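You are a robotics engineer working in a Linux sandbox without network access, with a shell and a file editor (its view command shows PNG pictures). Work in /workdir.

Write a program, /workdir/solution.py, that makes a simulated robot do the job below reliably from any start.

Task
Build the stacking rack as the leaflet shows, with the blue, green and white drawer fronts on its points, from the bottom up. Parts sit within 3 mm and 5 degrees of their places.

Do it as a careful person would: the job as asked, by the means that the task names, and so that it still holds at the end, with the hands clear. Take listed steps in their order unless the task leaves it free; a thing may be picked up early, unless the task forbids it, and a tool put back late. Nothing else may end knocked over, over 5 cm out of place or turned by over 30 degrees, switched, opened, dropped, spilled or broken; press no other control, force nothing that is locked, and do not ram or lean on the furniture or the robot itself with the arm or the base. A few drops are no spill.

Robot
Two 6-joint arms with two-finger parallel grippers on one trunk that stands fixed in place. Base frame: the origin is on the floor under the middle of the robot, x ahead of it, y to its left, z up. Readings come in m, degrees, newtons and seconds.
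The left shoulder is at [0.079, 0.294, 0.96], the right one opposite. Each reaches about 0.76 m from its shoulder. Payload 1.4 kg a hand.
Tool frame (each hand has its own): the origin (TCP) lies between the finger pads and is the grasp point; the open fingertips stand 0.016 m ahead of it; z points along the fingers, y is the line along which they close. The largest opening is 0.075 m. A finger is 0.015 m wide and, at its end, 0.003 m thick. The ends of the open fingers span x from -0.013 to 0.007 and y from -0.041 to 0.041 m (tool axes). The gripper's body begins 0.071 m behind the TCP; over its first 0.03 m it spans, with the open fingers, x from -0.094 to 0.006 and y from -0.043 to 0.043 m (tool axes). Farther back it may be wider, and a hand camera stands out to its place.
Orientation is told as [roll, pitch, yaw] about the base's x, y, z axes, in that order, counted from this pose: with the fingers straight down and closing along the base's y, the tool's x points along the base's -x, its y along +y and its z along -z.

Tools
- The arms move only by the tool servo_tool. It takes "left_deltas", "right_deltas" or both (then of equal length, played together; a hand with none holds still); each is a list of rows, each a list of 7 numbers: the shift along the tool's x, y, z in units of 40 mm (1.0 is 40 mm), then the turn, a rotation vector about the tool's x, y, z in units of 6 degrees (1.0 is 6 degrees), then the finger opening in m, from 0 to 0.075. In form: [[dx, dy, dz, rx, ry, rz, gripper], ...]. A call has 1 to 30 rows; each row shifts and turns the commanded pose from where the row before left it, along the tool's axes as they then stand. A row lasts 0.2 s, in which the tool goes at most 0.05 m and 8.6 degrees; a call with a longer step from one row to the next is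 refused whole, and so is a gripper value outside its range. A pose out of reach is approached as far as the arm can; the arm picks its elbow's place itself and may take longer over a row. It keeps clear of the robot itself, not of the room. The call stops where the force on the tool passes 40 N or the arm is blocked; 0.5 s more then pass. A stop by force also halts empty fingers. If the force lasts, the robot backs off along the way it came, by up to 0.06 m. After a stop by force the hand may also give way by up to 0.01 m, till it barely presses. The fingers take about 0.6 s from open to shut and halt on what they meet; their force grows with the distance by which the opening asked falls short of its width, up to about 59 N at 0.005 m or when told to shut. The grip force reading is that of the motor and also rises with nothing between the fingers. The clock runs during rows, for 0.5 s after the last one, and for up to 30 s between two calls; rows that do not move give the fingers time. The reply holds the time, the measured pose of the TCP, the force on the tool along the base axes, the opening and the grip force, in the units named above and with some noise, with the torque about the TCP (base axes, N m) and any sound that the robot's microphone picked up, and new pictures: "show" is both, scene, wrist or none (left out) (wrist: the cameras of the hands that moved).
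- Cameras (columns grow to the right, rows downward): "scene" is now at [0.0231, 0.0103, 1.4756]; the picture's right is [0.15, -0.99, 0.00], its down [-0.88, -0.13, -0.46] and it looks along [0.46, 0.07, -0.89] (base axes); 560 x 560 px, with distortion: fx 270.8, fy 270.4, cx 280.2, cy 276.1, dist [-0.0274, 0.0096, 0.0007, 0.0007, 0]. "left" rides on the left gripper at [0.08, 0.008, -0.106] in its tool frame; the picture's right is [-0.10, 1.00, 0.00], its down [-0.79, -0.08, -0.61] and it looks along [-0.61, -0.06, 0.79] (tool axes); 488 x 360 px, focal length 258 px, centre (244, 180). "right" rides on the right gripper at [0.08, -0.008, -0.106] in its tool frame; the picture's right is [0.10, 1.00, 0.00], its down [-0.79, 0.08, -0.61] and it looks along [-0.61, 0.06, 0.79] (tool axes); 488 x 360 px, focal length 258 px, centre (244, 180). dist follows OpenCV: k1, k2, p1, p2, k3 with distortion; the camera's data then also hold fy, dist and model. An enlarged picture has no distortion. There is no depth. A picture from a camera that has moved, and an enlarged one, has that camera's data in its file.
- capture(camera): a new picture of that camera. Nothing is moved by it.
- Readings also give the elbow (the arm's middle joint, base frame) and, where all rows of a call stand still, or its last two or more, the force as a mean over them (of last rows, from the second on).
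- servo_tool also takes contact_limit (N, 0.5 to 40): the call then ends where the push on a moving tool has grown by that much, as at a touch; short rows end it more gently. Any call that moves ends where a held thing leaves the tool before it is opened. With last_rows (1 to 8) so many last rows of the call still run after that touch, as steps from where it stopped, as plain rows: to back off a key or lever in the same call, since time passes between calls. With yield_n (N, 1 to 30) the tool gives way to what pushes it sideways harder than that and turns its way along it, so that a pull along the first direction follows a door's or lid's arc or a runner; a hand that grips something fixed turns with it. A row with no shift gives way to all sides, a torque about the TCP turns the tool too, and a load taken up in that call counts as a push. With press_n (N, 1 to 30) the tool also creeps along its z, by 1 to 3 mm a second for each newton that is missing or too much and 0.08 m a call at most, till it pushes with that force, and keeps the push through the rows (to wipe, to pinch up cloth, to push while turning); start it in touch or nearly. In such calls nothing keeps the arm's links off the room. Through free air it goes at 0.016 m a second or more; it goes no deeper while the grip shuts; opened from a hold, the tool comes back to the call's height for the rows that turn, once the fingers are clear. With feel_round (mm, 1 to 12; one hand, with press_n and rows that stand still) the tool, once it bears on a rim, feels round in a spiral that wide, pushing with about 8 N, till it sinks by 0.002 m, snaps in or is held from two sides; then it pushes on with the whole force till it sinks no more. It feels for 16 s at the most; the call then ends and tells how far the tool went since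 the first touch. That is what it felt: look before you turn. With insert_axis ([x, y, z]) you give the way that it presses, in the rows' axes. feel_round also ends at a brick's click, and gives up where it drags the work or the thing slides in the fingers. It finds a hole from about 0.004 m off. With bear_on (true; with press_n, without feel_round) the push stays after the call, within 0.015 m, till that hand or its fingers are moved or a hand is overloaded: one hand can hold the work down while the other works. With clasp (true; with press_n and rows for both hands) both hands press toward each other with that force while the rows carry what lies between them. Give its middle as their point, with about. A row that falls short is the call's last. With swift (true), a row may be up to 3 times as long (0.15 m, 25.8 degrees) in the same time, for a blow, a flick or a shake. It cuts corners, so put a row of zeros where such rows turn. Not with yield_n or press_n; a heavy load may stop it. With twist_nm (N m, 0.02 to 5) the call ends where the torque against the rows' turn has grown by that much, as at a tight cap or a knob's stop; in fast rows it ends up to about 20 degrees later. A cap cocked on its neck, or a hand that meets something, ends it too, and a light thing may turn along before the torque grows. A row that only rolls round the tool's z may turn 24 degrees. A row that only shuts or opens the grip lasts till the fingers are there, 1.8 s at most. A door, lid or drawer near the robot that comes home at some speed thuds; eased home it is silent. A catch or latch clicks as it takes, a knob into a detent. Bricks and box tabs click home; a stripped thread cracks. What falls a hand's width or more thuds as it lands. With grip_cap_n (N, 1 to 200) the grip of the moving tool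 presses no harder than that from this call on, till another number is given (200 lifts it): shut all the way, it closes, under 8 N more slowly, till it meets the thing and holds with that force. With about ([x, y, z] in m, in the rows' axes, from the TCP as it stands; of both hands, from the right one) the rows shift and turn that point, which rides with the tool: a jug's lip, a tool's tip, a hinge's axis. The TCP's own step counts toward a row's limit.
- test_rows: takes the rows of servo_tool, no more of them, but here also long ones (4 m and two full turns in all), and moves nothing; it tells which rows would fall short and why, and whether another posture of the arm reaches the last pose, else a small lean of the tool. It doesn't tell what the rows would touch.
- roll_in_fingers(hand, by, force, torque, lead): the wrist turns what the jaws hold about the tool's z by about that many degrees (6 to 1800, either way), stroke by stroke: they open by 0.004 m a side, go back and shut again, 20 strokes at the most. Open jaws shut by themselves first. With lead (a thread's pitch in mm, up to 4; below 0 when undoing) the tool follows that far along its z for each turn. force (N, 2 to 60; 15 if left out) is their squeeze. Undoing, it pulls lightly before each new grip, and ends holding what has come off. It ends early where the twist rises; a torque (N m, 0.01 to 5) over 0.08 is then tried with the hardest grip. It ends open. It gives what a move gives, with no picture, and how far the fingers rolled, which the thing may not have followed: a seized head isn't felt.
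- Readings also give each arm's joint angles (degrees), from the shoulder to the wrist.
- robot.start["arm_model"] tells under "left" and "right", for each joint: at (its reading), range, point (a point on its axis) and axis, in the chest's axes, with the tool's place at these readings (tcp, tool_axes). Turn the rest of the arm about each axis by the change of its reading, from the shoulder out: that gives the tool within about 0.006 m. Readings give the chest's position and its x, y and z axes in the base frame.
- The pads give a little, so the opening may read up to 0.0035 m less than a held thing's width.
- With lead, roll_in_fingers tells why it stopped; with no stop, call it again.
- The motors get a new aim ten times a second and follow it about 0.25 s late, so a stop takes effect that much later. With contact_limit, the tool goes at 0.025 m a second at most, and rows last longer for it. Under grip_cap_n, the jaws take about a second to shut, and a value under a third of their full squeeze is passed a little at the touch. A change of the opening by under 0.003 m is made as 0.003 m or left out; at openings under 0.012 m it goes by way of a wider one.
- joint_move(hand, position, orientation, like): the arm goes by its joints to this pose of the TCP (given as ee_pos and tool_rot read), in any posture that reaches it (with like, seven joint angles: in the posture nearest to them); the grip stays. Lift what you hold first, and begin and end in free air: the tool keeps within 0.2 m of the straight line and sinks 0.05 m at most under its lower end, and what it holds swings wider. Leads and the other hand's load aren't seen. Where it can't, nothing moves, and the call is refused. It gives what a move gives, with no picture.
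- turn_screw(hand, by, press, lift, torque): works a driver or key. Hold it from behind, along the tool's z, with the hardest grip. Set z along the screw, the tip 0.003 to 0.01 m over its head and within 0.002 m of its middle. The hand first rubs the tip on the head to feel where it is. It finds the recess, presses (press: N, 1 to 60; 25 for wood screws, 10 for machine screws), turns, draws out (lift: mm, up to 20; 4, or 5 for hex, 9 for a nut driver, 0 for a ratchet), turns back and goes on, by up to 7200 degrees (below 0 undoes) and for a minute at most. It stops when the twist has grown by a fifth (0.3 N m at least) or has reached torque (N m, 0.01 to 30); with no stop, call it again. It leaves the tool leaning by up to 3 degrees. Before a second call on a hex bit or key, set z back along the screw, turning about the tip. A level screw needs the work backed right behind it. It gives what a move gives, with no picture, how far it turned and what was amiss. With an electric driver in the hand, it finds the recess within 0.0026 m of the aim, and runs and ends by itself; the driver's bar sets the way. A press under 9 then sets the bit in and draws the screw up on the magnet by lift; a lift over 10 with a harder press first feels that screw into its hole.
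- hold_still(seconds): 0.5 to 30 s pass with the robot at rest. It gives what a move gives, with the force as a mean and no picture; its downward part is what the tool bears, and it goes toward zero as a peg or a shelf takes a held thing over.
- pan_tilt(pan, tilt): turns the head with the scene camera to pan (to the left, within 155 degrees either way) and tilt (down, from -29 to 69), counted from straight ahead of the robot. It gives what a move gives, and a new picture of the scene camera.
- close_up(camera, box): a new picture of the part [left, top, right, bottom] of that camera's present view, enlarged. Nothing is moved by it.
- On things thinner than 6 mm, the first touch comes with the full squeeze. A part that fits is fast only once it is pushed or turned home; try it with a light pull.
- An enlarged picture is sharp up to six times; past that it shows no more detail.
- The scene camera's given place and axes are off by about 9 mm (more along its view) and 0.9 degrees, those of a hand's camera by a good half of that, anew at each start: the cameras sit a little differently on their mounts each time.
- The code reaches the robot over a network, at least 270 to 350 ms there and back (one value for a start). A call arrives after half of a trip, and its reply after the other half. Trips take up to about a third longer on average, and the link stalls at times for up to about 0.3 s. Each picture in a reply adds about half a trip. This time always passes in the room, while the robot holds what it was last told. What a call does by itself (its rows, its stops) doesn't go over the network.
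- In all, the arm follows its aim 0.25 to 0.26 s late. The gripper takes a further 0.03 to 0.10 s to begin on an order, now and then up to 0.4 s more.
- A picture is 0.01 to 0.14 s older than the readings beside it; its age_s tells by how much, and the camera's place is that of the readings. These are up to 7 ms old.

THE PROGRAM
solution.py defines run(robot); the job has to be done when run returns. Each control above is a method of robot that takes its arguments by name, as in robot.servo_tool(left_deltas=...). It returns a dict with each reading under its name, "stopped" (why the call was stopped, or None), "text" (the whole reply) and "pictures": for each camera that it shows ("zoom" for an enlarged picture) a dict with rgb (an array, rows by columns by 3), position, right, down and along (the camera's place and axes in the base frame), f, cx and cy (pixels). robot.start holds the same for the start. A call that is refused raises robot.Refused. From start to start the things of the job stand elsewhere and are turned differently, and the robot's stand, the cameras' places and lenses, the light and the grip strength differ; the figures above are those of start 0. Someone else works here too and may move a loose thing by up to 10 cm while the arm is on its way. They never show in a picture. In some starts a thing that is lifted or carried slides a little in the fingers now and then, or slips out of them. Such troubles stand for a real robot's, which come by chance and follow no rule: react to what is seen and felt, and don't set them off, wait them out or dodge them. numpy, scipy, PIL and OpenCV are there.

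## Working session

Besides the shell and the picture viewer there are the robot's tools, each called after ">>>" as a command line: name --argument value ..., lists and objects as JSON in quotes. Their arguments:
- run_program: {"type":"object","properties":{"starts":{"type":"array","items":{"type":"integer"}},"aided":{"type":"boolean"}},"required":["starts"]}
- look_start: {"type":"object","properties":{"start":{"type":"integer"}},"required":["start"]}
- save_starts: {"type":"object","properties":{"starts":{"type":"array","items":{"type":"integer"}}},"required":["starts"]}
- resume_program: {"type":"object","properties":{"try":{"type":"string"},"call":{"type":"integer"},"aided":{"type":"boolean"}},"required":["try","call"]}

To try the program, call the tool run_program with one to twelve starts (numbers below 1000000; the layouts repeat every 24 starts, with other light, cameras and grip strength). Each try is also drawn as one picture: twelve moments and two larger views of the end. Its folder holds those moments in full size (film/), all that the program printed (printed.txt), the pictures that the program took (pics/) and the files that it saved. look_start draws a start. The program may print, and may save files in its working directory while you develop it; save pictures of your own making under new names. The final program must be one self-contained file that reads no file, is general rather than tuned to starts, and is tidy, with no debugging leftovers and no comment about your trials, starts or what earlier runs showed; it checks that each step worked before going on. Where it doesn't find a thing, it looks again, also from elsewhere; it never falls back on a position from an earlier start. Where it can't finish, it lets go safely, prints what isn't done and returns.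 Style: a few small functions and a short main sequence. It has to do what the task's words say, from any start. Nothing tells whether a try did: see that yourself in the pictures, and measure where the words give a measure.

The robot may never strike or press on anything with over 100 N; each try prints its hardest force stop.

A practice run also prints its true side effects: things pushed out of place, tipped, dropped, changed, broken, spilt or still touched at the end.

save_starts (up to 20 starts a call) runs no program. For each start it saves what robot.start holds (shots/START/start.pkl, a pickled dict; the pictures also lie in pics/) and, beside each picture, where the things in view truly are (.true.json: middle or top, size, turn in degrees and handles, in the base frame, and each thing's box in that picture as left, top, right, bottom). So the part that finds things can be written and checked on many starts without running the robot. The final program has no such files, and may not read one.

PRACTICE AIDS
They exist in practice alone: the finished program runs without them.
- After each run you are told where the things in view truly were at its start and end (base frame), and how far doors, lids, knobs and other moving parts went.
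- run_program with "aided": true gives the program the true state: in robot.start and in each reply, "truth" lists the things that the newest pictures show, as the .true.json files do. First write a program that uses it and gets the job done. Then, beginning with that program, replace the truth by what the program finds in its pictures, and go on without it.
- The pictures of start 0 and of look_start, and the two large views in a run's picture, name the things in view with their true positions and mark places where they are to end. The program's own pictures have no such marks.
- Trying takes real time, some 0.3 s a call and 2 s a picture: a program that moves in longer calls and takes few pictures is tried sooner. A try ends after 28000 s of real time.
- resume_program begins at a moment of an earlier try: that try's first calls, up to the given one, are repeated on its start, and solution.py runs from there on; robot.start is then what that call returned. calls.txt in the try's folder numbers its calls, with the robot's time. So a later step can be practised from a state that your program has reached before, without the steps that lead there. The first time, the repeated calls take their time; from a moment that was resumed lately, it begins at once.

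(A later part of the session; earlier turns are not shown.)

View /workdir/v/a.png

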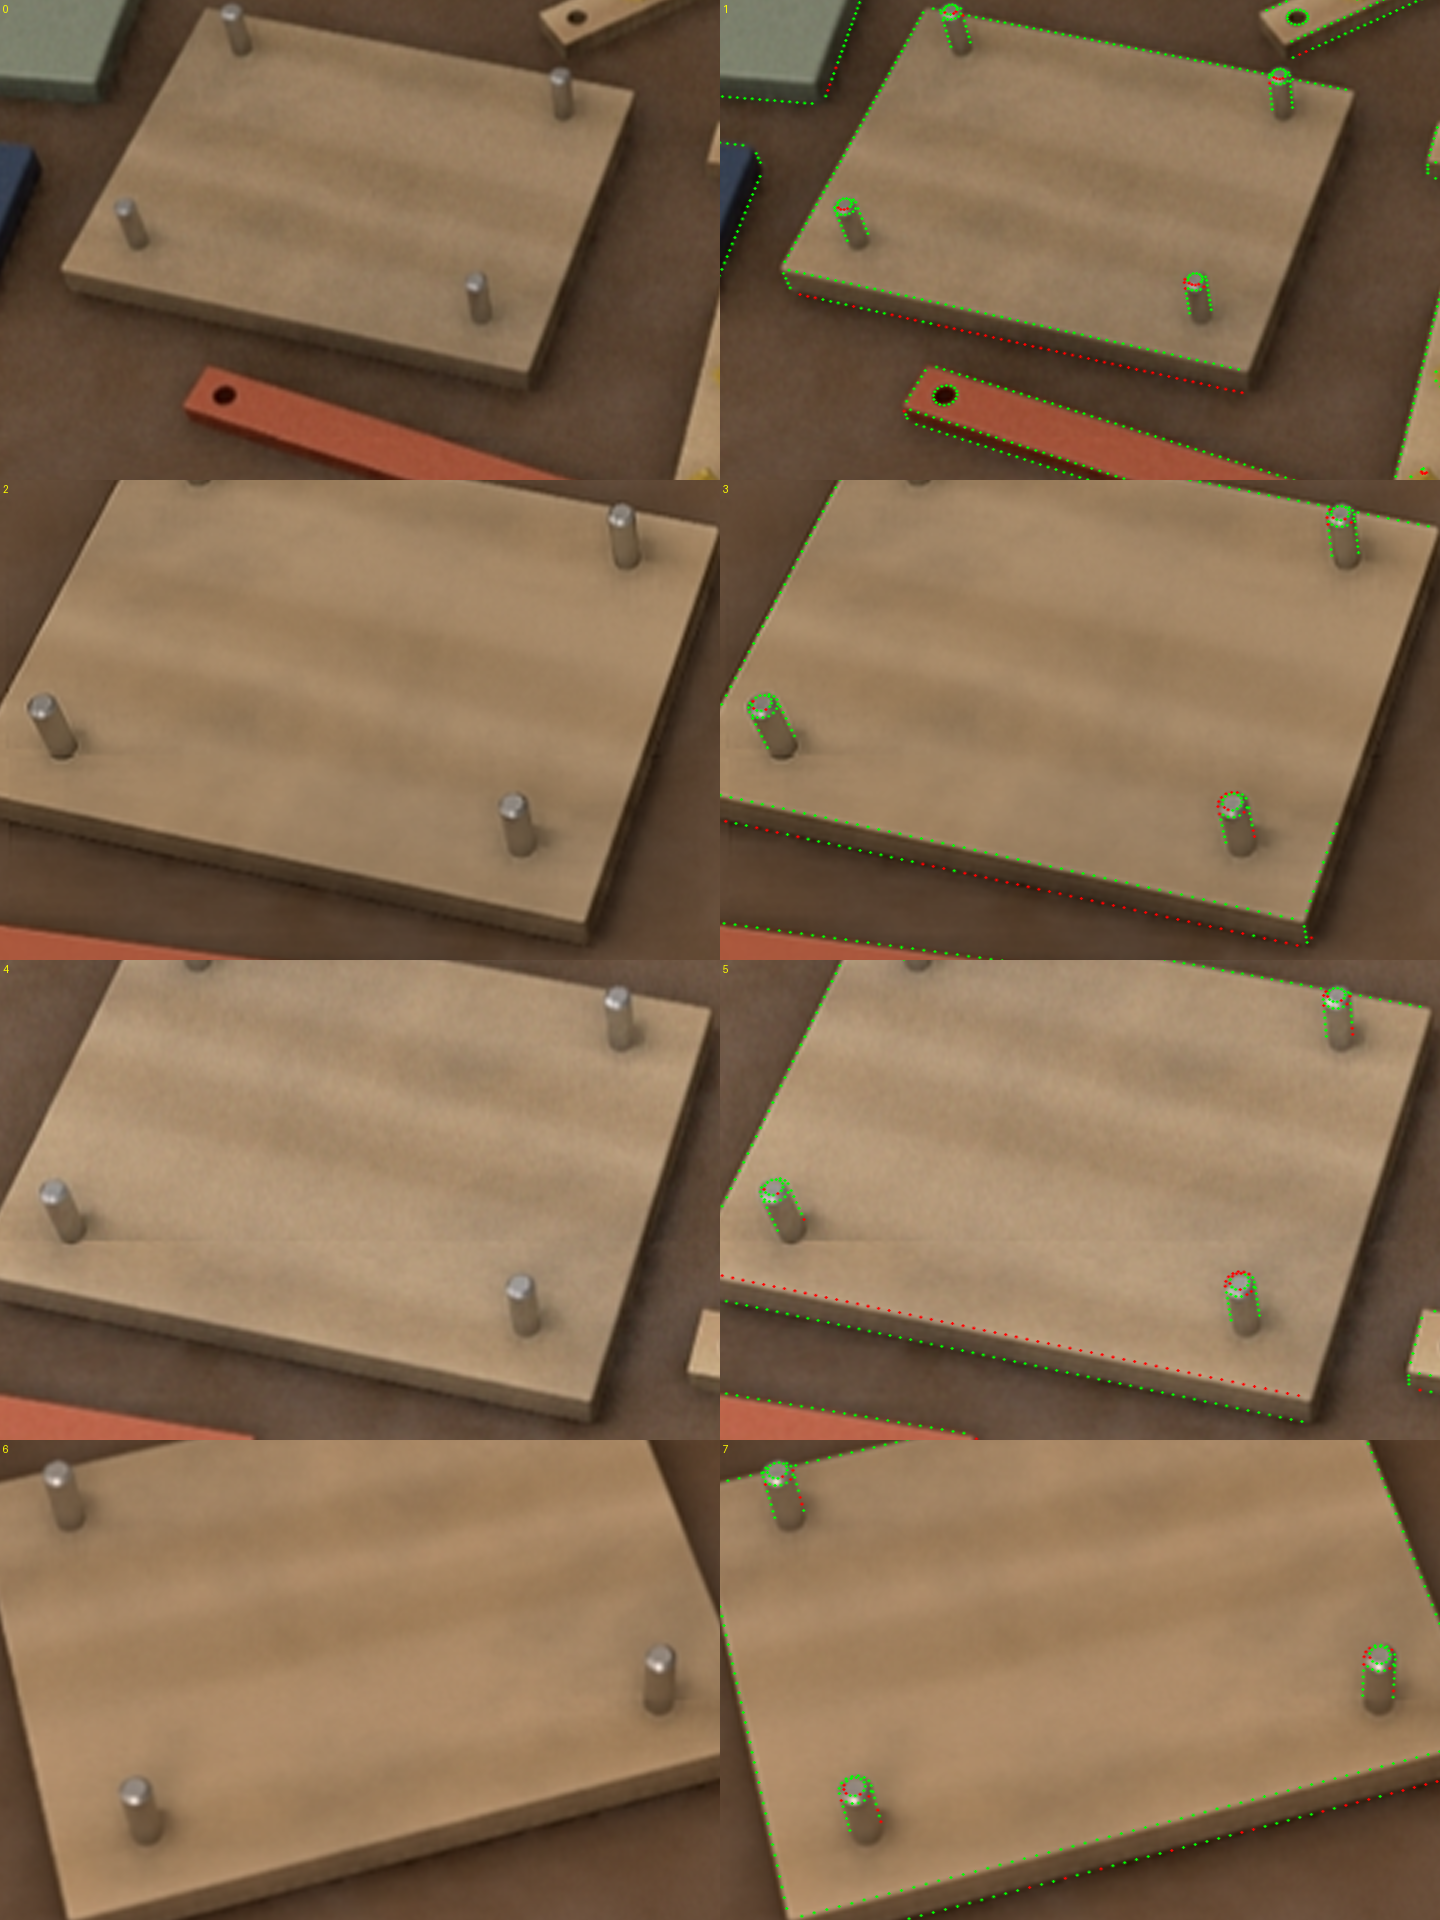

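```bash
cd /workdir; ls; wc -l src/*.py; cat src/a_geometry.py src/b_shapes.py
```

```text
dev
lay
pics
runs
shots
solution.py
src
src_017
start0
v
  140 src/a_geometry.py
   93 src/b_shapes.py
  133 src/c_filter.py
  125 src/d_vision.py
  102 src/e_world.py
  151 src/f_survey.py
  225 src/g_arm.py
  224 src/h_plan.py
  201 src/i_hands.py
  412 src/j_job.py
 1806 total
"""Builds the stacking rack: rails, drawer fronts, posts and ties, in the leaflet's order.

One Kalman filter holds the poses of the parts, the cameras' places and the arms' errors, and is
fed by matching the parts' edges in the pictures. A planner picks grips, resting places and paths
that are in reach and clear of everything, and each move is checked by sight.
"""
import contextlib
import functools
import itertools

import cv2
import numpy as np
from scipy.ndimage import gaussian_filter1d
from scipy.spatial.transform import Rotation
from scipy.stats import siegelslopes

cv2.setNumThreads(1)
MM, DEG = 0.001, np.pi / 180
X, Y, Z = np.eye(3)


class Trouble(Exception):
    """A step did not work."""


# ---------------------------------------------------------------- poses

def shift(x=0.0, y=0.0, z=0.0):
    x, y, z = np.broadcast_arrays(x, y, z)
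    pose = np.tile(np.eye(4), x.shape + (1, 1))
    pose[..., 0, 3], pose[..., 1, 3], pose[..., 2, 3] = x, y, z
    return pose


def turn(axis, angle):
    """Rotation about the x (0), y (1) or z (2) axis."""
    i, j = (axis + 1) % 3, (axis + 2) % 3
    pose = np.tile(np.eye(4), np.shape(angle) + (1, 1))
    pose[..., i, i] = pose[..., j, j] = np.cos(angle)
    pose[..., j, i] = np.sin(angle)
    pose[..., i, j] = -pose[..., j, i]
    return pose


def from_step(step):
    """The pose that a shift and a rotation vector stand for."""
    pose = shift(*step[:3])
    pose[:3, :3] = Rotation.from_rotvec(np.array(step[3:])).as_matrix()
    return pose


def to_step(pose):
    return np.r_[pose[:3, 3], Rotation.from_matrix(pose[:3, :3]).as_rotvec()]


def invert(pose):
    return np.linalg.inv(pose)


def apply(pose, points):
    return points @ np.swapaxes(pose[..., :3, :3], -1, -2) + pose[..., None, :3, 3]


def upright(pose):
    return shift(*pose[:3, 3])


def bearing(vectors):
    return np.arctan2(vectors[..., 1], vectors[..., 0])


def adjoint(pose):
    """Carries a small motion from the pose's own axes to its parent's."""
    out = np.zeros((6, 6))
    out[:3, :3] = out[3:, 3:] = pose[:3, :3]
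    out[:3, 3:] = np.cross(pose[:3, 3], pose[:3, :3].T).T
    return out


def norm(vectors):
    return np.sqrt(np.einsum('...i,...i', vectors, vectors))


def unit(vectors):
    return vectors / np.maximum(norm(vectors), 1e-12)[..., None]


def spread(x, y, z, rx, ry, rz):
    """Covariance of a pose, from deviations in mm and degrees."""
    return np.diag(np.r_[np.array([x, y, z]) * MM, np.array([rx, ry, rz]) * DEG] ** 2)


# ---------------------------------------------------------------- kinematics

class Linkage:
    """An arm's ideal geometry: base turn, three pitch joints, side tilt and roll."""

    def __init__(self, model, chest):
        hub, shoulder, _, elbow, wrist, side, _ = np.array(model['point']) + chest
        axes, at = np.array(model['axis']), np.array(model['at']) * DEG
        self.hub = np.r_[hub[:2], shoulder[2]]
        self.neck = norm(shoulder - self.hub)
        self.upper, self.fore = norm(elbow - shoulder), norm(wrist - elbow)
        self.bend = at[3] - np.arccos(unit(elbow - shoulder) @ unit(wrist - elbow))
        centre = side - axes[5] * (axes[5] @ (side - wrist))
        self.drop = norm(centre - wrist)
        self.hand = np.array(model['tool_axes']) @ (np.array(model['tcp']) + chest - centre)
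        ranges = np.array(model['range'])[[0, 1, 3, 4, 5, 6]] * DEG
        ranges[0], ranges[2, 0], ranges[4] = (-2.0, 2.0), self.bend, ranges[4] - np.pi / 2
        self.low, self.high = ranges.T

    def frames(self, q):
        """The six joints' frames and the tool's, for any array of joint angles."""
        q = np.moveaxis(q, -1, 0)
        return list(itertools.accumulate([
            shift(*self.hub) @ turn(2, q[0]), shift(self.neck) @ turn(1, q[1]),
            shift(z=self.upper) @ turn(1, q[2] - self.bend), shift(z=self.fore) @ turn(1, q[3] + self.bend),
            shift(z=self.drop) @ turn(0, q[4]), turn(2, q[5]), shift(*self.hand)], np.matmul))

    def forward(self, q):
        return self.frames(q)[-1]

    def screws(self, q):
        """The motion of the tool that each joint causes, one column a joint."""
        return np.array([adjoint(f)[:, 3 + a] for f, a in zip(self.frames(q), (2, 1, 1, 1, 0, 2))]).T

    def inverse(self, pose):
        """Joint angles with the elbow up; a pose too far away gives an elbow beyond straight."""
        rot = pose[..., :3, :3]
        x, y, z = np.moveaxis(pose[..., :3, 3] - rot @ self.hand - self.hub, -1, 0)
        heading = np.arctan2(y, x)
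        c, s = np.cos(heading), np.sin(heading)
        across = c[..., None] * rot[..., 1, :] - s[..., None] * rot[..., 0, :]
        pitch = np.arctan2(c * rot[..., 0, 2] + s * rot[..., 1, 2], rot[..., 2, 2]) % (2 * np.pi)
        out, up = np.hypot(x, y) - self.neck - self.drop * np.sin(pitch), z - self.drop * np.cos(pitch)
        stretch = (out ** 2 + up ** 2 - self.upper ** 2 - self.fore ** 2) / (2 * self.upper * self.fore)
        elbow, beyond = np.arccos(np.clip(stretch, -1, 1)), np.arccosh(np.maximum(stretch, 1))
        lean = np.arctan2(out, up) - np.arctan2(self.fore * np.sin(elbow), self.upper + self.fore * np.cos(elbow))
        return np.stack([heading, lean, elbow + self.bend - beyond, pitch - lean - elbow - self.bend,
                         np.arcsin(np.clip(-across[..., 2], -1, 1)), np.arctan2(across[..., 0], across[..., 1])], -1)


# ---------------------------------------------------------------- the parts' shapes (mm)
# An edge is sampled in rows of: point, tangent, the normals of its two faces, and a radius that
# is not zero only where it is the outline of a round surface, whose place depends on the view.
# A solid is a row of: centre, half sizes, and the radius that rounds it as seen from above.

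def edge_line(a, b, normal_a=0 * Z, normal_b=0 * Z):
    count = max(2, int(norm(np.subtract(b, a)) / 4))
    points = np.linspace(a, b, count + 2)[1:-1]
    return np.c_[points * MM, np.tile(np.r_[unit(np.subtract(b, a)), normal_a, normal_b, 0], (count, 1))]


def rounded(edges, radius):
    """The outlines of the surfaces that lie at the radius around the edges."""
    return [edge + side * radius * MM * np.eye(13)[12] for edge in edges for side in (-1, 1)]


def frustum_edges(foot, top):
    """The edges between two four-cornered outlines that run anticlockwise."""
    foot, top = np.array(foot, float), np.array(top, float)
    sides = unit(np.cross(np.roll(foot, -1, 0) - foot, top - foot))
    return [edge for i in range(4) for edge in (edge_line(foot[i - 1], foot[i], -Z, sides[i - 1]),
                                                edge_line(top[i - 1], top[i], Z, sides[i - 1]),
                                                edge_line(foot[i], top[i], sides[i - 1], sides[i]))]


def slab_edges(length, width, height, inset=0.0):
    corners = np.array([[1, 1, 0], [-1, 1, 0], [-1, -1, 0], [1, -1, 0]]) * [length / 2 - inset, width / 2 - inset, 0]
    return frustum_edges(corners + inset * Z, corners + (height - inset) * Z)


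def ring_edge(x, y, z, radius, slope_a, slope_b):
    """A circle between two faces; a slope is the angle of a face's normal above the horizon."""
    angles = np.linspace(0, 2 * np.pi, int(8 + 1.6 * radius), endpoint=False)
    out = np.c_[np.cos(angles), np.sin(angles), 0 * angles]
    normals = [out * np.cos(slope * DEG) + Z * np.sin(slope * DEG) for slope in (slope_a, slope_b)]
    return np.c_[(out * radius + [x, y, z]) * MM, np.cross(Z, out), normals[0], normals[1], 0 * angles]


def barrel_edges(x, y, low, high, radius):
    return rounded([edge_line((x, y, low), (x, y, high))], radius)


def pin_edges(x, y, low, high):
    return [*barrel_edges(x, y, low, high - 2, 5), ring_edge(x, y, high - 1.7, 5, 0, 45),
            ring_edge(x, y, high, 3.3, 90, 90)]


def point_edges(x):
    corners = np.array([X, Y, -X, -Y])
    return frustum_edges(8.1 * corners + [x, 0, 12], 1.7 * corners + [x, 0, 22])


def hole_edges(x):
    return [ring_edge(x, 0, 12, 5.4, 90, 90), ring_edge(x, 0, 0, 5.4, -90, -90)]


def slab(length, width, height):
    return [0, 0, height / 2, length / 2, width / 2, height / 2, 0]


def rod(x, y, low, high, radius):
    return [x, y, (low + high) / 2, 0, 0, (high - low) / 2, radius]


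class Shape:
    """The solids and edges of a kind of part, and balls that cover the ground it stands on."""

    def __init__(self, solids, edges):
        self.solids, self.edges = np.array(solids) * MM, np.concatenate(edges)
        half = self.solids[0, 3:5] + self.solids[0, 6]
        counts = np.ceil(half / (15 * MM)).astype(int)
        x, y = (np.linspace(-1, 1, 2 * n + 1)[1::2] * size for n, size in zip(counts, half))
        self.ground = np.array([[a, b, 6 * MM, (half / counts).max()] for a in x for b in y])


PINS = [(x, y) for x in (-85, 85) for y in (-64, 64)]
POINTS = (-28.5, 28.5)
SHAPES = {
    'base': Shape([slab(230, 176, 20), *(rod(x, y, 20, 48, 5) for x, y in PINS)],
                  [*slab_edges(230, 176, 20, 0.5), *(edge for x, y in PINS for edge in pin_edges(x, y, 20, 48))]),
    'rail': Shape([slab(158, 26, 12), *(rod(x, 0, 12, 22, 5) for x in POINTS)],
                  [*slab_edges(158, 26, 12), *hole_edges(-64), *hole_edges(64),
                   *(edge for x in POINTS for edge in point_edges(x))]),
    'tie': Shape([slab(200, 25, 12)], [*slab_edges(200, 25, 12), *hole_edges(-85), *hole_edges(85)]),
    'post': Shape([rod(0, 0, 0, 62, 11), rod(0, 0, 62, 90, 5)],
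                  [*barrel_edges(0, 0, 0, 62, 11), ring_edge(0, 0, 0, 11, -90, 0), ring_edge(0, 0, 19, 11, 0, 0),
                   ring_edge(0, 0, 62, 11, 0, 90), *pin_edges(0, 0, 62, 90)]),
    'front': Shape([slab(240, 90, 18), rod(0, 0, 18, 42, 11)],
                   [*rounded([*slab_edges(240, 90, 18, 2), ring_edge(0, 0, 40, 9, 0, 90)], 2),
                    *barrel_edges(0, 0, 29, 40, 11), ring_edge(0, 0, 18, 8, 0, 0)]),
}
```

```bash
cd /workdir; cat src/c_filter.py src/d_vision.py
```

```text
# ---------------------------------------------------------------- what is known, and how well

class Belief:
    """The shared covariance of all unknowns; each unknown owns six numbers of it."""

    def __init__(self):
        self.cov = np.zeros((0, 0))
        self.unknowns = []

    def add(self, unknown, cov):
        unknown.belief, unknown.slot = self, slice(len(self.cov), len(self.cov) + 6)
        self.unknowns.append(unknown)
        self.cov = np.pad(self.cov, (0, 6))
        self.loosen(unknown, cov)

    def loosen(self, unknown, cov, keep=1.0):
        """Keeps a share of what was known of the unknown, and adds doubt."""
        self.cov[unknown.slot] *= keep
        self.cov[:, unknown.slot] *= keep
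        self.cov[unknown.slot, unknown.slot] += cov

    def fuse(self, jacobian, information, pull):
        cross = self.cov @ jacobian.T
        gain = cross @ np.linalg.inv(np.eye(6) + information @ jacobian @ cross)
        self.cov -= gain @ information @ cross.T
        self.cov = (self.cov + self.cov.T) / 2
        for unknown in self.unknowns:
            unknown.correct(gain[unknown.slot] @ pull)


class Angles:
    """Six unknown joint errors."""

    def __init__(self, belief, cov):
        self.value = np.zeros(6)
        belief.add(self, cov)

    def correct(self, step):
        self.value = self.value + step


class Frame:
    """An unknown pose, given in its parent's axes."""

    def __init__(self, belief, parent, local, cov):
        self.parent, self.local = parent, local
        belief.add(self, cov)

    def correct(self, step):
        if step.any():
            self.local = self.local @ from_step(step)

    def pose(self):
        return self.parent.pose() @ self.local if self.parent else self.local

    def jacobian(self):
        """How the unknowns move this frame."""
        out = self.parent.jacobian() if self.parent else np.zeros((6, len(self.belief.cov)))
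        out[:, self.slot] += adjoint(self.pose())
        return out

    def carry(self, cov, axes):
        """A covariance that is given at another pose, in this frame's own terms."""
        move = adjoint(invert(self.pose()) @ axes)
        return move @ cov @ move.T

    def attach(self, parent, pose, cov, axes):
        self.parent, self.local = parent, invert(parent.pose()) @ pose
        self.belief.loosen(self, self.carry(cov, axes), keep=0.0)


class Part(Frame):
    """A part of the rack. It is loose, held by an arm, or fitted on the base for a step."""

    def __init__(self, table, name):
        super().__init__(table.belief, table, np.eye(4), np.zeros((6, 6)))
        self.name, self.kind = name, name.split()[-1]
        self.shape = SHAPES[self.kind]
        self.found, self.step, self.misses = False, None, 0

    def placed(self):
        return self.shape, self.pose()

    def slides(self):
        """Whether it lies on something with no pin or finger to hold it."""
        return type(self.parent) in (Frame, Part) and (self.kind == 'front' or not self.step)

    def doubt(self, cov):
        """A covariance that is given in upright axes, in the part's own terms."""
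        return self.carry(cov, upright(self.pose()))


class Solids:
    """The solids of some shapes, at their poses."""

    def __init__(self, placed):
        placed = list(placed)
        self.poses = np.array([pose @ shift(*row[:3]) for shape, pose in placed for row in shape.solids]).reshape(-1, 4, 4)
        self.sizes = np.array([row[3:] for shape, _ in placed for row in shape.solids]).reshape(-1, 4)

    def distance(self, points, limit):
        """Signed distance from each point to the nearest solid, up to the limit."""
        flat = points.reshape(-1, 3)
        best = np.full(len(flat), limit)
        for pose, size in zip(self.poses, self.sizes):
            reach = np.abs(pose[:3, :3]) @ (size[:3] + size[3] * (X + Y)) + limit
            near = np.flatnonzero(np.abs(flat[:, 2] - pose[2, 3]) < reach[2])
            near = near[(np.abs(flat[near, :2] - pose[:2, 3]) < reach[:2]).all(1)]
            if len(near):
                x, y, z = (np.abs((flat[near] - pose[:3, 3]) @ pose[:3, :3]) - size[:3]).T
                best[near] = np.minimum(best[near], corner_distance(corner_distance(x, y) - size[3], z))
        return best.reshape(points.shape[:-1])

    def hide(self, eye, points):
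        """Which points lie behind a solid, as seen from the eye."""
        hidden = np.zeros(len(points), bool)
        for pose, size in zip(self.poses, self.sizes):
            start, rays = (eye - pose[:3, 3]) @ pose[:3, :3], (points - eye) @ pose[:3, :3] + 1e-12
            half = size[:3] + size[3] * (X + Y) - 0.8 * MM
            a, b = (-half - start) / rays, (half - start) / rays
            enter, leave = np.minimum(a, b).max(1).clip(0), np.maximum(a, b).min(1).clip(None, 1)
            hit = enter < leave
            if size[3] and hit.any():
                nearest = np.clip(-(rays[:, :2] @ start[:2]) / norm(rays[:, :2]) ** 2, enter, leave)
                hit &= norm(start[:2] + nearest[:, None] * rays[:, :2]) < half[0]
            hidden |= hit
        return hidden


def corner_distance(a, b):
    return np.hypot(np.maximum(a, 0), np.maximum(b, 0)) + np.minimum(np.maximum(a, b), 0)


# ---------------------------------------------------------------- matching edges

class View:
    """A pinhole picture and the frame of the camera that took it."""

    def __init__(self, picture, camera):
        self.rgb, self.camera, self.f = np.ascontiguousarray(picture['rgb']), camera, picture['f']
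        self.centre = np.array([picture['cx'], picture['cy']]) - 0.5
        self.size = np.array(self.rgb.shape[1::-1])
        mix = np.array([[1, 1, 1], [3, 0, -3], [-2, 4, -2]], np.float32) / (3 * np.median(self.rgb[::4, ::4]))
        self.colour = cv2.transform(self.rgb.astype(np.float32), mix.astype(np.float32))
        self.faint, self.gaps = self.find_edges()

    def find_edges(self):
        """The contrast that counts as an edge, and for eight directions the way to the nearest one."""
        smooth = cv2.GaussianBlur(self.colour, (0, 0), 0.8)
        dx, dy = (cv2.Sobel(smooth, -1, *order, scale=1 / 8) for order in ((1, 0), (0, 1)))
        xx, yy, xy = (np.einsum('ijk,ijk->ij', a, b) for a, b in ((dx, dx), (dy, dy), (dx, dy)))
        strength, angle = np.sqrt(xx + yy), np.arctan2(2 * xy, xx - yy) / 2
        faint = max(0.012, 2.2 * float(np.percentile(strength[::3, ::3][strength[::3, ::3] > 0], 35)))
        gradient = [(np.minimum(strength / faint, 200) * 100 * f(angle)).astype(np.int16) for f in (np.cos, np.sin)]
        ridge = cv2.Canny(*gradient, 100, 160, L2gradient=True) > 0
        gaps = []
        for direction in np.arange(8) * np.pi / 8:
            along = ridge.copy()
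            along[ridge] = np.abs(np.cos(angle[ridge] - direction)) > 0.92
            gap = cv2.distanceTransform((~along).astype(np.uint8), cv2.DIST_L2, 3)
            gaps.append(np.minimum(4 * gap, 255).astype(np.uint8))
        return faint, np.array(gaps)

    def project(self, local):
        """Pixels of points that are given in the camera's axes."""
        return local[..., :2] / np.maximum(local[..., 2:], 1e-3) * self.f + self.centre

    def shows(self, pixels, border=4):
        return ((pixels > border) & (pixels < self.size - 1 - border)).all(-1)

    def outline(self, shape, pose, solids, balls):
        """Points and tangents, in the shape's axes, of its edges that this view should show."""
        eye = self.camera.pose()
        points, tangents, normal_a, normal_b, radius = np.split(shape.edges, [3, 6, 9, 12], 1)
        sight = (invert(pose) @ eye)[:3, 3] - points
        offsets = radius * unit(np.cross(tangents, sight))
        points, normals = points + offsets, np.array([normal_a, normal_b])
        widths = (normals * sight).sum(-1) * self.f * 10 * MM / norm(sight) ** 2
        keep = np.where(radius[:, 0], ((normals * offsets).sum(-1) >= 0).all(0), widths.max(0) > 2)
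        keep &= ~((widths > 0.4) & (widths < 2)).any(0)
        keep &= norm(np.cross(tangents, unit(sight))) > 0.3
        world = apply(pose, points)
        keep &= self.shows(self.project(apply(invert(eye), world)))
        keep[keep] = ~solids.hide(eye[:3, 3], world[keep])
        if keep.any() and len(balls):
            rays, offsets = world[keep] - eye[:3, 3], balls[:, :3] - eye[:3, 3]
            nearest = np.clip(rays @ offsets.T / norm(rays)[:, None] ** 2, 0, 1)
            keep[keep] = (norm(nearest[..., None] * rays[:, None] - offsets) > balls[:, 3] + 2 * MM).all(1)
        return points[keep], tangents[keep]

    def linearise(self, pose, points, tangents):
        """Pixels, edge normals, and how a small motion of the pose moves the pixels."""
        relative = invert(self.camera.pose()) @ pose
        local = apply(relative, points)
        lens = np.zeros((len(points), 2, 3))
        lens[:, 0, 0] = lens[:, 1, 1] = 1
        lens[:, :, 2] = -local[:, :2] / local[:, 2:]
        lens = lens * (self.f / local[:, 2, None, None]) @ relative[:3, :3]
        normals = unit(np.einsum('ijk,ik->ij', lens, tangents))[:, ::-1] * [1, -1]
        return self.project(local), normals, np.concatenate([lens, np.cross(points[:, None], lens)], 2)

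    def search(self, pose, points, tangents, cov):
        """The motion of the pose, within the covariance, that best lays the points on edges."""
        every = 1 + len(points) // 120
        pixels, normals, slopes = self.linearise(pose, points[::every], tangents[::every])
        root = np.linalg.cholesky(cov + 1e-14 * np.eye(6))
        slopes = slopes @ root
        gram = np.einsum('ijk,ijl->kl', slopes, slopes) / len(slopes)
        reach = np.sqrt(np.trace(gram))
        if reach < 1.0:
            return np.zeros(6)
        directions = np.round(np.arctan2(normals[:, 1], normals[:, 0]) / np.pi * 8).astype(int) % 8
        random = np.random.default_rng(0)
        tries = random.standard_normal((int(np.clip(200 * reach, 300, 3000)), 6)) * 1.2
        tries[0] = 0
        for blur in np.geomspace(max(reach / 3, 1.2), 1.0, 2 + int(1.5 * np.log2(reach))):
            moved = (pixels + 0.5).astype(np.float32) + (tries @ slopes.reshape(-1, 6).T).reshape(len(tries), -1, 2)
            u, v = (np.clip(moved[..., i], 0, self.size[i] - 1).astype(np.int32) for i in (0, 1))
            closeness = np.exp(-0.5 * (np.arange(256) / 4 / blur) ** 2)
            scores = closeness[self.gaps[directions, v, u]].mean(1) - 0.004 * norm(tries) ** 2
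            best = tries[np.argsort(-scores)[:20]]
            scatter = np.linalg.cholesky(np.linalg.inv(4 * np.eye(6) + 4 * gram / blur ** 2))
            tries = np.r_[best, np.repeat(best, 20, 0) + random.standard_normal((400, 6)) @ scatter.T]
        return root @ best[0]

    def nearest_edges(self, pixels, normals, reach):
        """For each pixel, the way along its normal to the best edge; NaN where there is none."""
        steps = np.arange(-reach - 2.5, reach + 2.6, 0.5)
        spots = (pixels[:, None, None] + steps[:, None, None] * normals[:, None, None]
                 + np.array([-1.2, 0, 1.2])[:, None] * (normals[:, ::-1] * [1, -1])[:, None, None])
        spots = spots.reshape(len(pixels), -1, 2).astype(np.float32)
        profile = cv2.remap(self.colour, spots, None, cv2.INTER_LINEAR, borderMode=cv2.BORDER_REPLICATE)
        profile = profile.reshape(len(pixels), len(steps), 3, 3).mean(2)
        slope = 2 * norm(gaussian_filter1d(profile, 1.4, axis=1, order=1))
        before, here, after = slope[:, :-2], slope[:, 1:-1], slope[:, 2:]
        peaks = (here > before) & (here >= after) & (here > self.faint) & (np.abs(steps[1:-1]) <= reach)
        ways = steps[1:-1] + 0.25 * (before - after) / np.minimum(before - 2 * here + after, -1e-9)
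        best = (peaks * here * np.exp(-(steps[1:-1] / reach) ** 2)).argmax(1)
        return np.where(peaks.any(1), ways[np.arange(len(pixels)), best], np.nan)

    def fit(self, pose, points, tangents, cov, search_cov):
        """Fits the pose to the picture: the share of points on edges, the motion, and its evidence."""
        step = self.search(pose, points, tangents, search_cov)
        for reach, tolerance in ((3, 1.0), (2, 0.6), (2, 0.5)):
            pixels, normals, slopes = self.linearise(pose @ from_step(step), points, tangents)
            misses = self.nearest_edges(pixels, normals, reach)
            matched = np.isfinite(misses)
            slopes = np.einsum('ij,ijk->ik', normals, slopes)[matched]
            wanted = misses[matched] + slopes @ step
            noise = (0.25 ** 2 + (norm(slopes[:, :3]) * 0.15 * MM) ** 2) * max(3, matched.sum() / 12)
            for _ in range(3):
                weights = 1 / noise / (1 + ((wanted - slopes @ step) / tolerance) ** 2)
                information, pull = (slopes.T * weights) @ slopes, (slopes.T * weights) @ wanted
                step = cov @ np.linalg.solve(np.eye(6) + information @ cov, pull)
        share = np.exp(-0.5 * (wanted - slopes @ step) ** 2).sum() / len(points)
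        return share, step, information, pull
```

```bash
cd /workdir; cat src/e_world.py src/f_survey.py
```

```text
# ---------------------------------------------------------------- the table and what is on it

FRONTS = ['blue front', 'green front', 'white front']
STOCK = ['base', *FRONTS, *['tie'] * 2, *['rail'] * 6, *['post'] * 8]
NO_BALLS = np.zeros((0, 4))
BRUSHED = spread(1.8, 1.8, 0, 0, 0, 0.8)
CELL = 3 * MM
GRID = np.stack(np.meshgrid(np.arange(0.12, 0.98, CELL), np.arange(-0.75, 1.1, CELL), indexing='ij'), -1)


def cells(points):
    """Index of the grid cells under the points."""
    index = np.round((points[..., :2] - GRID[0, 0]) / CELL).astype(int)
    return tuple(np.moveaxis(np.clip(index, 0, np.array(GRID.shape[:2]) - 1), -1, 0))


class World:
    """The parts, and the work of keeping their poses in step with the pictures."""

    def __init__(self):
        self.belief = Belief()
        self.table = Frame(self.belief, None, shift(z=0.74), spread(0, 0, 10, 0, 0, 0))
        self.parts = [Part(self.table, name) for name in STOCK]
        self.base = self.parts[0]
        self.inland = self.leeway = np.ones(GRID.shape[:2], np.float32)

    def known(self, *but):
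        return [part for part in self.parts if part.found and part not in but]

    def missing(self):
        return [part for part in self.parts if not part.found]

    def loose(self, *but):
        return [part for part in self.known(self.base, *but) if not part.step]

    def solids(self, *but):
        return Solids(part.placed() for part in self.known(*but))

    def clearance(self, balls, solids):
        """The gap around each ball: to the table, to the solids, and to tall strange things."""
        centres, radii = balls[..., :3], balls[..., 3]
        height = centres[..., 2] - self.table.pose()[2, 3]
        strange = np.hypot(self.leeway[cells(centres)] - 8 * MM, np.maximum(height - 0.35, 0))
        return np.minimum(np.minimum(height, strange), solids.distance(centres, 0.07)) - radii

    def brush(self, balls):
        """Allows for a small shift of each part that the balls may have touched."""
        for part in filter(Part.slides, self.known(self.base)):
            if (Solids([part.placed()]).distance(balls[:, :3], 0.07) - balls[:, 3]).min() < 1.5 * MM:
                self.belief.loosen(part, part.doubt(BRUSHED))

    def relation(self, view, part):
        """Jacobian and covariance of the part's pose as the camera sees it."""
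        jacobian = adjoint(invert(part.pose())) @ (part.jacobian() - view.camera.jacobian())
        return jacobian, jacobian @ self.belief.cov @ jacobian.T

    def register(self, view, outlines):
        """Aligns the camera roughly with all the given parts at once."""
        lead = max(outlines, key=lambda part: len(outlines[part][0]))
        moves = {part: invert(lead.pose()) @ part.pose() for part in outlines}
        points = np.concatenate([apply(moves[part], outlines[part][0]) for part in outlines])
        tangents = np.concatenate([outlines[part][1] @ moves[part][:3, :3].T for part in outlines])
        jacobian, cov = self.relation(view, lead)
        slopes = view.linearise(lead.pose(), points, tangents)[2]
        gram = np.einsum('ijk,ijl->kl', slopes, slopes) / len(slopes)
        if np.trace(gram @ cov) > 4 ** 2:
            self.belief.fuse(jacobian, gram, gram @ view.search(lead.pose(), points, tangents, cov))

    def align(self, view, part, outline, doubt=None, near=False):
        """Fits one part; if that goes badly, it is sought as far off as the doubt. Gives the share that matched."""
        jacobian, cov = self.relation(view, part)
        share, _, information, pull = view.fit(part.pose(), *outline, cov, spread(2, 2, 2, 1, 1, 1) if near else cov)
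        if doubt is None and part.slides() and len(outline[0]) >= 40:
            doubt = part.doubt(3 * BRUSHED)
        if doubt is not None and share < 0.88:
            wide = view.fit(part.pose(), *outline, cov + doubt, cov + doubt)
            if wide[0] > max(share + 0.08, 0.55):
                self.belief.loosen(part, doubt)
                share, _, information, pull = wide
        if share > 0.4:
            self.belief.fuse(jacobian, information, pull)
        return share

    def observe(self, view, balls=NO_BALLS, doubts=(), limit=0.5):
        """Updates everything from one picture. Gives the matched share of each part in sight."""
        def outlines(parts):
            solids = self.solids()
            drawn = {part: view.outline(*part.placed(), solids, balls) for part in parts}
            return {part: outline for part, outline in drawn.items() if len(outline[0]) >= 14}

        near = [part for part in self.known() if norm((part.pose() - view.camera.pose())[:3, 3]) < limit]
        resting = outlines(part for part in near if part.parent in (self.table, self.base))
        if resting:
            self.register(view, resting)
        seen = outlines(near)
        order = sorted(seen, key=lambda part: (part in doubts, -len(seen[part][0])))
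        shares = {part: self.align(view, part, seen[part], dict(doubts).get(part)) for part in order}
        for part, share in shares.items():
            part.misses = 0 if share > 0.45 else part.misses + (share < 0.3 and len(seen[part][0]) >= 40)
        return shares


# ---------------------------------------------------------------- finding things from above

WOOD, STEEL = (0.55, -0.07, 0.05), (0.55, -0.47, -0.01)
UNPLACED = spread(20, 20, 0.1, 0.05, 0.05, 5)
# Tint against the table (light, red over blue, green); length, width and height of that face; poses.
LOOKS = {
    'blue front': [((-0.05, -0.89, -0.03), (240, 90, 18), [np.eye(4)])],
    'green front': [((0.52, -0.38, 0.10), (240, 90, 18), [np.eye(4)])],
    'white front': [((0.90, -0.42, 0.01), (240, 90, 18), [np.eye(4)])],
    'base': [(WOOD, (230, 176, 20), [np.eye(4)])],
    'tie': [((0.28, 0.40, -0.16), (200, 25, 12), [np.eye(4)])],
    'rail': [(WOOD, (158, 26, 12), [np.eye(4)])],
    'post': [(STEEL, (20, 20, 62), [np.eye(4)]),
             (STEEL, (62, 18, 14), [shift(z=11 * MM) @ turn(1, way * np.pi / 2) @ shift(z=-31 * MM) for way in (-1, 1)])],
}


def top_view(view, height):
    """The picture laid on a level plane, as tints against the table; NaN outside the picture."""
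    local = apply(invert(view.camera.pose()), np.dstack([GRID, np.full(GRID.shape[:2], height)]).reshape(-1, 3))
    pixels = view.project(local).reshape(GRID.shape).astype(np.float32)
    light = np.log(cv2.remap(cv2.GaussianBlur(view.rgb, (0, 0), 0.8), pixels, None, cv2.INTER_LINEAR) + np.float32(1))
    tints = light @ np.array([[1 / 3, 1, -0.5], [1 / 3, 0, 1], [1 / 3, -1, -0.5]], np.float32)
    tints[~view.shows(pixels)] = np.nan
    middle = tints[(np.abs(GRID - [0.55, 0.15]) < [0.25, 0.55]).all(-1)]
    return tints - np.nanmedian(middle[middle[:, 1] >= np.nanpercentile(middle[:, 1], 25)], 0)


def likeness(tints, tint):
    """How near the tints are to a part's; steel varies much in brightness."""
    tolerance = np.float32([0.36 if tint is STEEL else 0.22, 0.16, 0.06])
    return np.nan_to_num(np.exp(-norm((tints - np.float32(tint)) / tolerance) ** 4 / 4))


def patches(likely, length, width):
    """Places and headings at which a patch of that size stands out, the clearest first."""
    half = np.array([length, width]) * MM / 2 / CELL
    steps = np.arange(-int(norm(half + 3)), int(norm(half + 3)) + 1)
    offsets = np.stack(np.meshgrid(steps, steps, indexing='ij'), -1)
    best, headings = np.zeros_like(likely), np.zeros_like(likely)
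    for heading in np.arange(0, 180, 4 if length > width else 180) * DEG:
        beyond = np.abs(offsets @ turn(2, heading)[:2, :2]) - half
        beyond = beyond.max(-1) if length > width else norm(offsets) - half[0]
        inside, rim = beyond < 0, (beyond > 0.8) & (beyond < 3)
        score = cv2.filter2D(likely, -1, (inside / inside.sum() - rim / rim.sum()).astype(np.float32))
        headings[score > best] = heading
        best = np.maximum(best, score)
    while best.max() > 0.3:
        cell = np.unravel_index(best.argmax(), best.shape)
        place = shift(*GRID[cell]) @ turn(2, headings[cell])
        yield place
        best[(np.abs((GRID - GRID[cell]) @ place[:2, :2]) < np.maximum(half * CELL * 0.8, 0.012)).all(-1)] = 0


def sightings(world, view, name, balls=NO_BALLS, level=0.0):
    """Poses at which unknown parts of that name lie at that level: found by colour, confirmed by their edges."""
    shape, floor = SHAPES[name.split()[-1]], world.table.pose() @ shift(z=level)
    for tint, (length, width, height), rests in LOOKS[name]:
        likely = likeness(top_view(view, floor[2, 3] + height * MM), tint) * (world.inland > 0) * (world.leeway > 0.03)
        for place in itertools.islice(patches(likely, length, width), 24):
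            solids, place = world.solids(), floor @ place
            foot, face = apply(place, np.outer([4, height], Z) * MM)
            if solids.distance(foot, 0.1) > 0 and not solids.hide(view.camera.pose()[:3, 3], face[None])[0]:
                share, pose = max((try_pose(world, view, shape, place, rest, balls) for rest in rests), key=lambda fit: fit[0])
                if share > 0.6:
                    yield pose


def try_pose(world, view, shape, place, rest, balls):
    """How well the shape fits at about that place, and where exactly."""
    pose = place @ rest
    outline = view.outline(shape, pose, Solids([(shape, pose), *map(Part.placed, world.known())]), balls)
    if len(outline[0]) < 30:
        return 0.0, pose
    from_place, from_table = adjoint(invert(rest)), adjoint(invert(pose) @ world.table.pose())
    cov = from_place @ spread(4, 4, 0.1, 0.05, 0.05, 3) @ from_place.T
    share, step = view.fit(pose, *outline, cov + from_table @ world.relation(view, world.table)[1] @ from_table.T, cov)[:2]
    step = adjoint(rest) @ step
    return share, place @ shift(*step[:2]) @ turn(2, step[5]) @ rest


def detect(world, view, names, balls=NO_BALLS):
    """Seeks the missing parts of those names on the table."""
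    for name in names:
        missing = sorted((part for part in world.missing() if part.name == name), key=lambda part: bool(part.step))
        for part, pose in zip(missing, sightings(world, view, name, balls)):
            part.attach(world.table, pose, UNPLACED, upright(pose))
            part.found, part.step, part.misses = True, None, 0
            world.align(view, part, view.outline(*part.placed(), world.solids(), balls), near=True)


def detect_rack(world, view):
    """Seeks a rack that is no longer in its place, by its topmost plate."""
    base = world.base
    rack = [base, *(part for part in world.known() if part.parent is base)]
    plate = max((part for part in rack if part.kind in ('base', 'front')), key=lambda part: part.pose()[2, 3])
    lift = invert(base.pose()) @ plate.pose()
    for part in rack:
        part.found = False
    for pose in itertools.islice(sightings(world, view, plate.name, level=lift[2, 3]), 1):
        pose = pose @ turn(2, np.pi * (pose[:, 0] @ plate.pose()[:, 0] < 0)) @ shift(z=-lift[2, 3])
        base.attach(world.table, pose, UNPLACED / 100, pose)
    for part in rack:
        part.found = True


def first_line(mask):
    """The straight line on which most rows of the mask begin."""
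    rows = np.flatnonzero(mask.any(1))[::3]
    return np.poly1d(siegelslopes(mask[rows].argmax(1), rows)[:2])


def map_table(world, view):
    """Maps how far each spot is from the table's edges and from tall things that are not parts."""
    top = world.table.pose()[2, 3]
    light, red, green = np.moveaxis(np.nan_to_num(top_view(view, top), nan=9), -1, 0)
    bare = (np.abs(light + 0.1) < 0.45) & (np.abs(red) < 0.2) & (np.abs(green) < 0.08)
    points = np.dstack([GRID, np.full(GRID.shape[:2], top + MM)]).reshape(-1, 3)
    covered = world.solids().hide(view.camera.pose()[:3, 3], points).reshape(bare.shape)
    usual = bare | (cv2.dilate(covered.astype(np.uint8), np.ones((7, 7))) > 0)
    wide = cv2.morphologyEx(cv2.medianBlur(usual.astype(np.uint8), 5), cv2.MORPH_OPEN, np.ones((25, 25)))
    labels = cv2.connectedComponents(wide)[1]
    wide = labels == np.bincount(labels[covered], minlength=1).argmax()
    rows = slice(cells(np.array([0.7, 0]))[0])
    row, column = np.indices(wide.shape)
    table = ((row > first_line(wide.T)(column)) & (column > first_line(wide[rows])(row))
             & (column[:, ::-1] > first_line(wide[rows, ::-1])(row))).astype(np.uint8)
    strange = cv2.morphologyEx(cv2.medianBlur(table & ~usual, 5), cv2.MORPH_OPEN, np.ones((13, 13)))
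    world.inland = cv2.distanceTransform(table, cv2.DIST_L2, 5) * CELL
    world.leeway = cv2.distanceTransform(1 - strange, cv2.DIST_L2, 5).clip(0, 100) * CELL


def mosaic(robot, camera, columns, rows, width, height):
    """One sharp picture, pieced together from enlarged pictures of the boxes at those columns and rows."""
    tiles = [robot.close_up(camera=camera, box=[u, v, u + width, v + height])['pictures']['zoom']
             for v in rows for u in columns]
    f, middle = tiles[1]['f'], np.array([900.0, 600.0])
    rgb = np.zeros((1200, 1800, 3), np.uint8)
    for tile in tiles:
        scale = f / tile['f']
        warp = np.c_[scale * np.eye(2), middle - 0.5 - scale * (np.array([tile['cx'], tile['cy']]) - 0.5)]
        cv2.warpAffine(tile['rgb'], warp, rgb.shape[1::-1], rgb, cv2.INTER_LINEAR, cv2.BORDER_TRANSPARENT)
    return dict(tiles[1], rgb=rgb, cx=middle[0], cy=middle[1])


def camera_pose(picture):
    pose = shift(*picture['position'])
    pose[:3, :3] = Rotation.from_matrix(np.stack([picture[key] for key in ('right', 'down', 'along')], 1)).as_matrix()
    return pose
```

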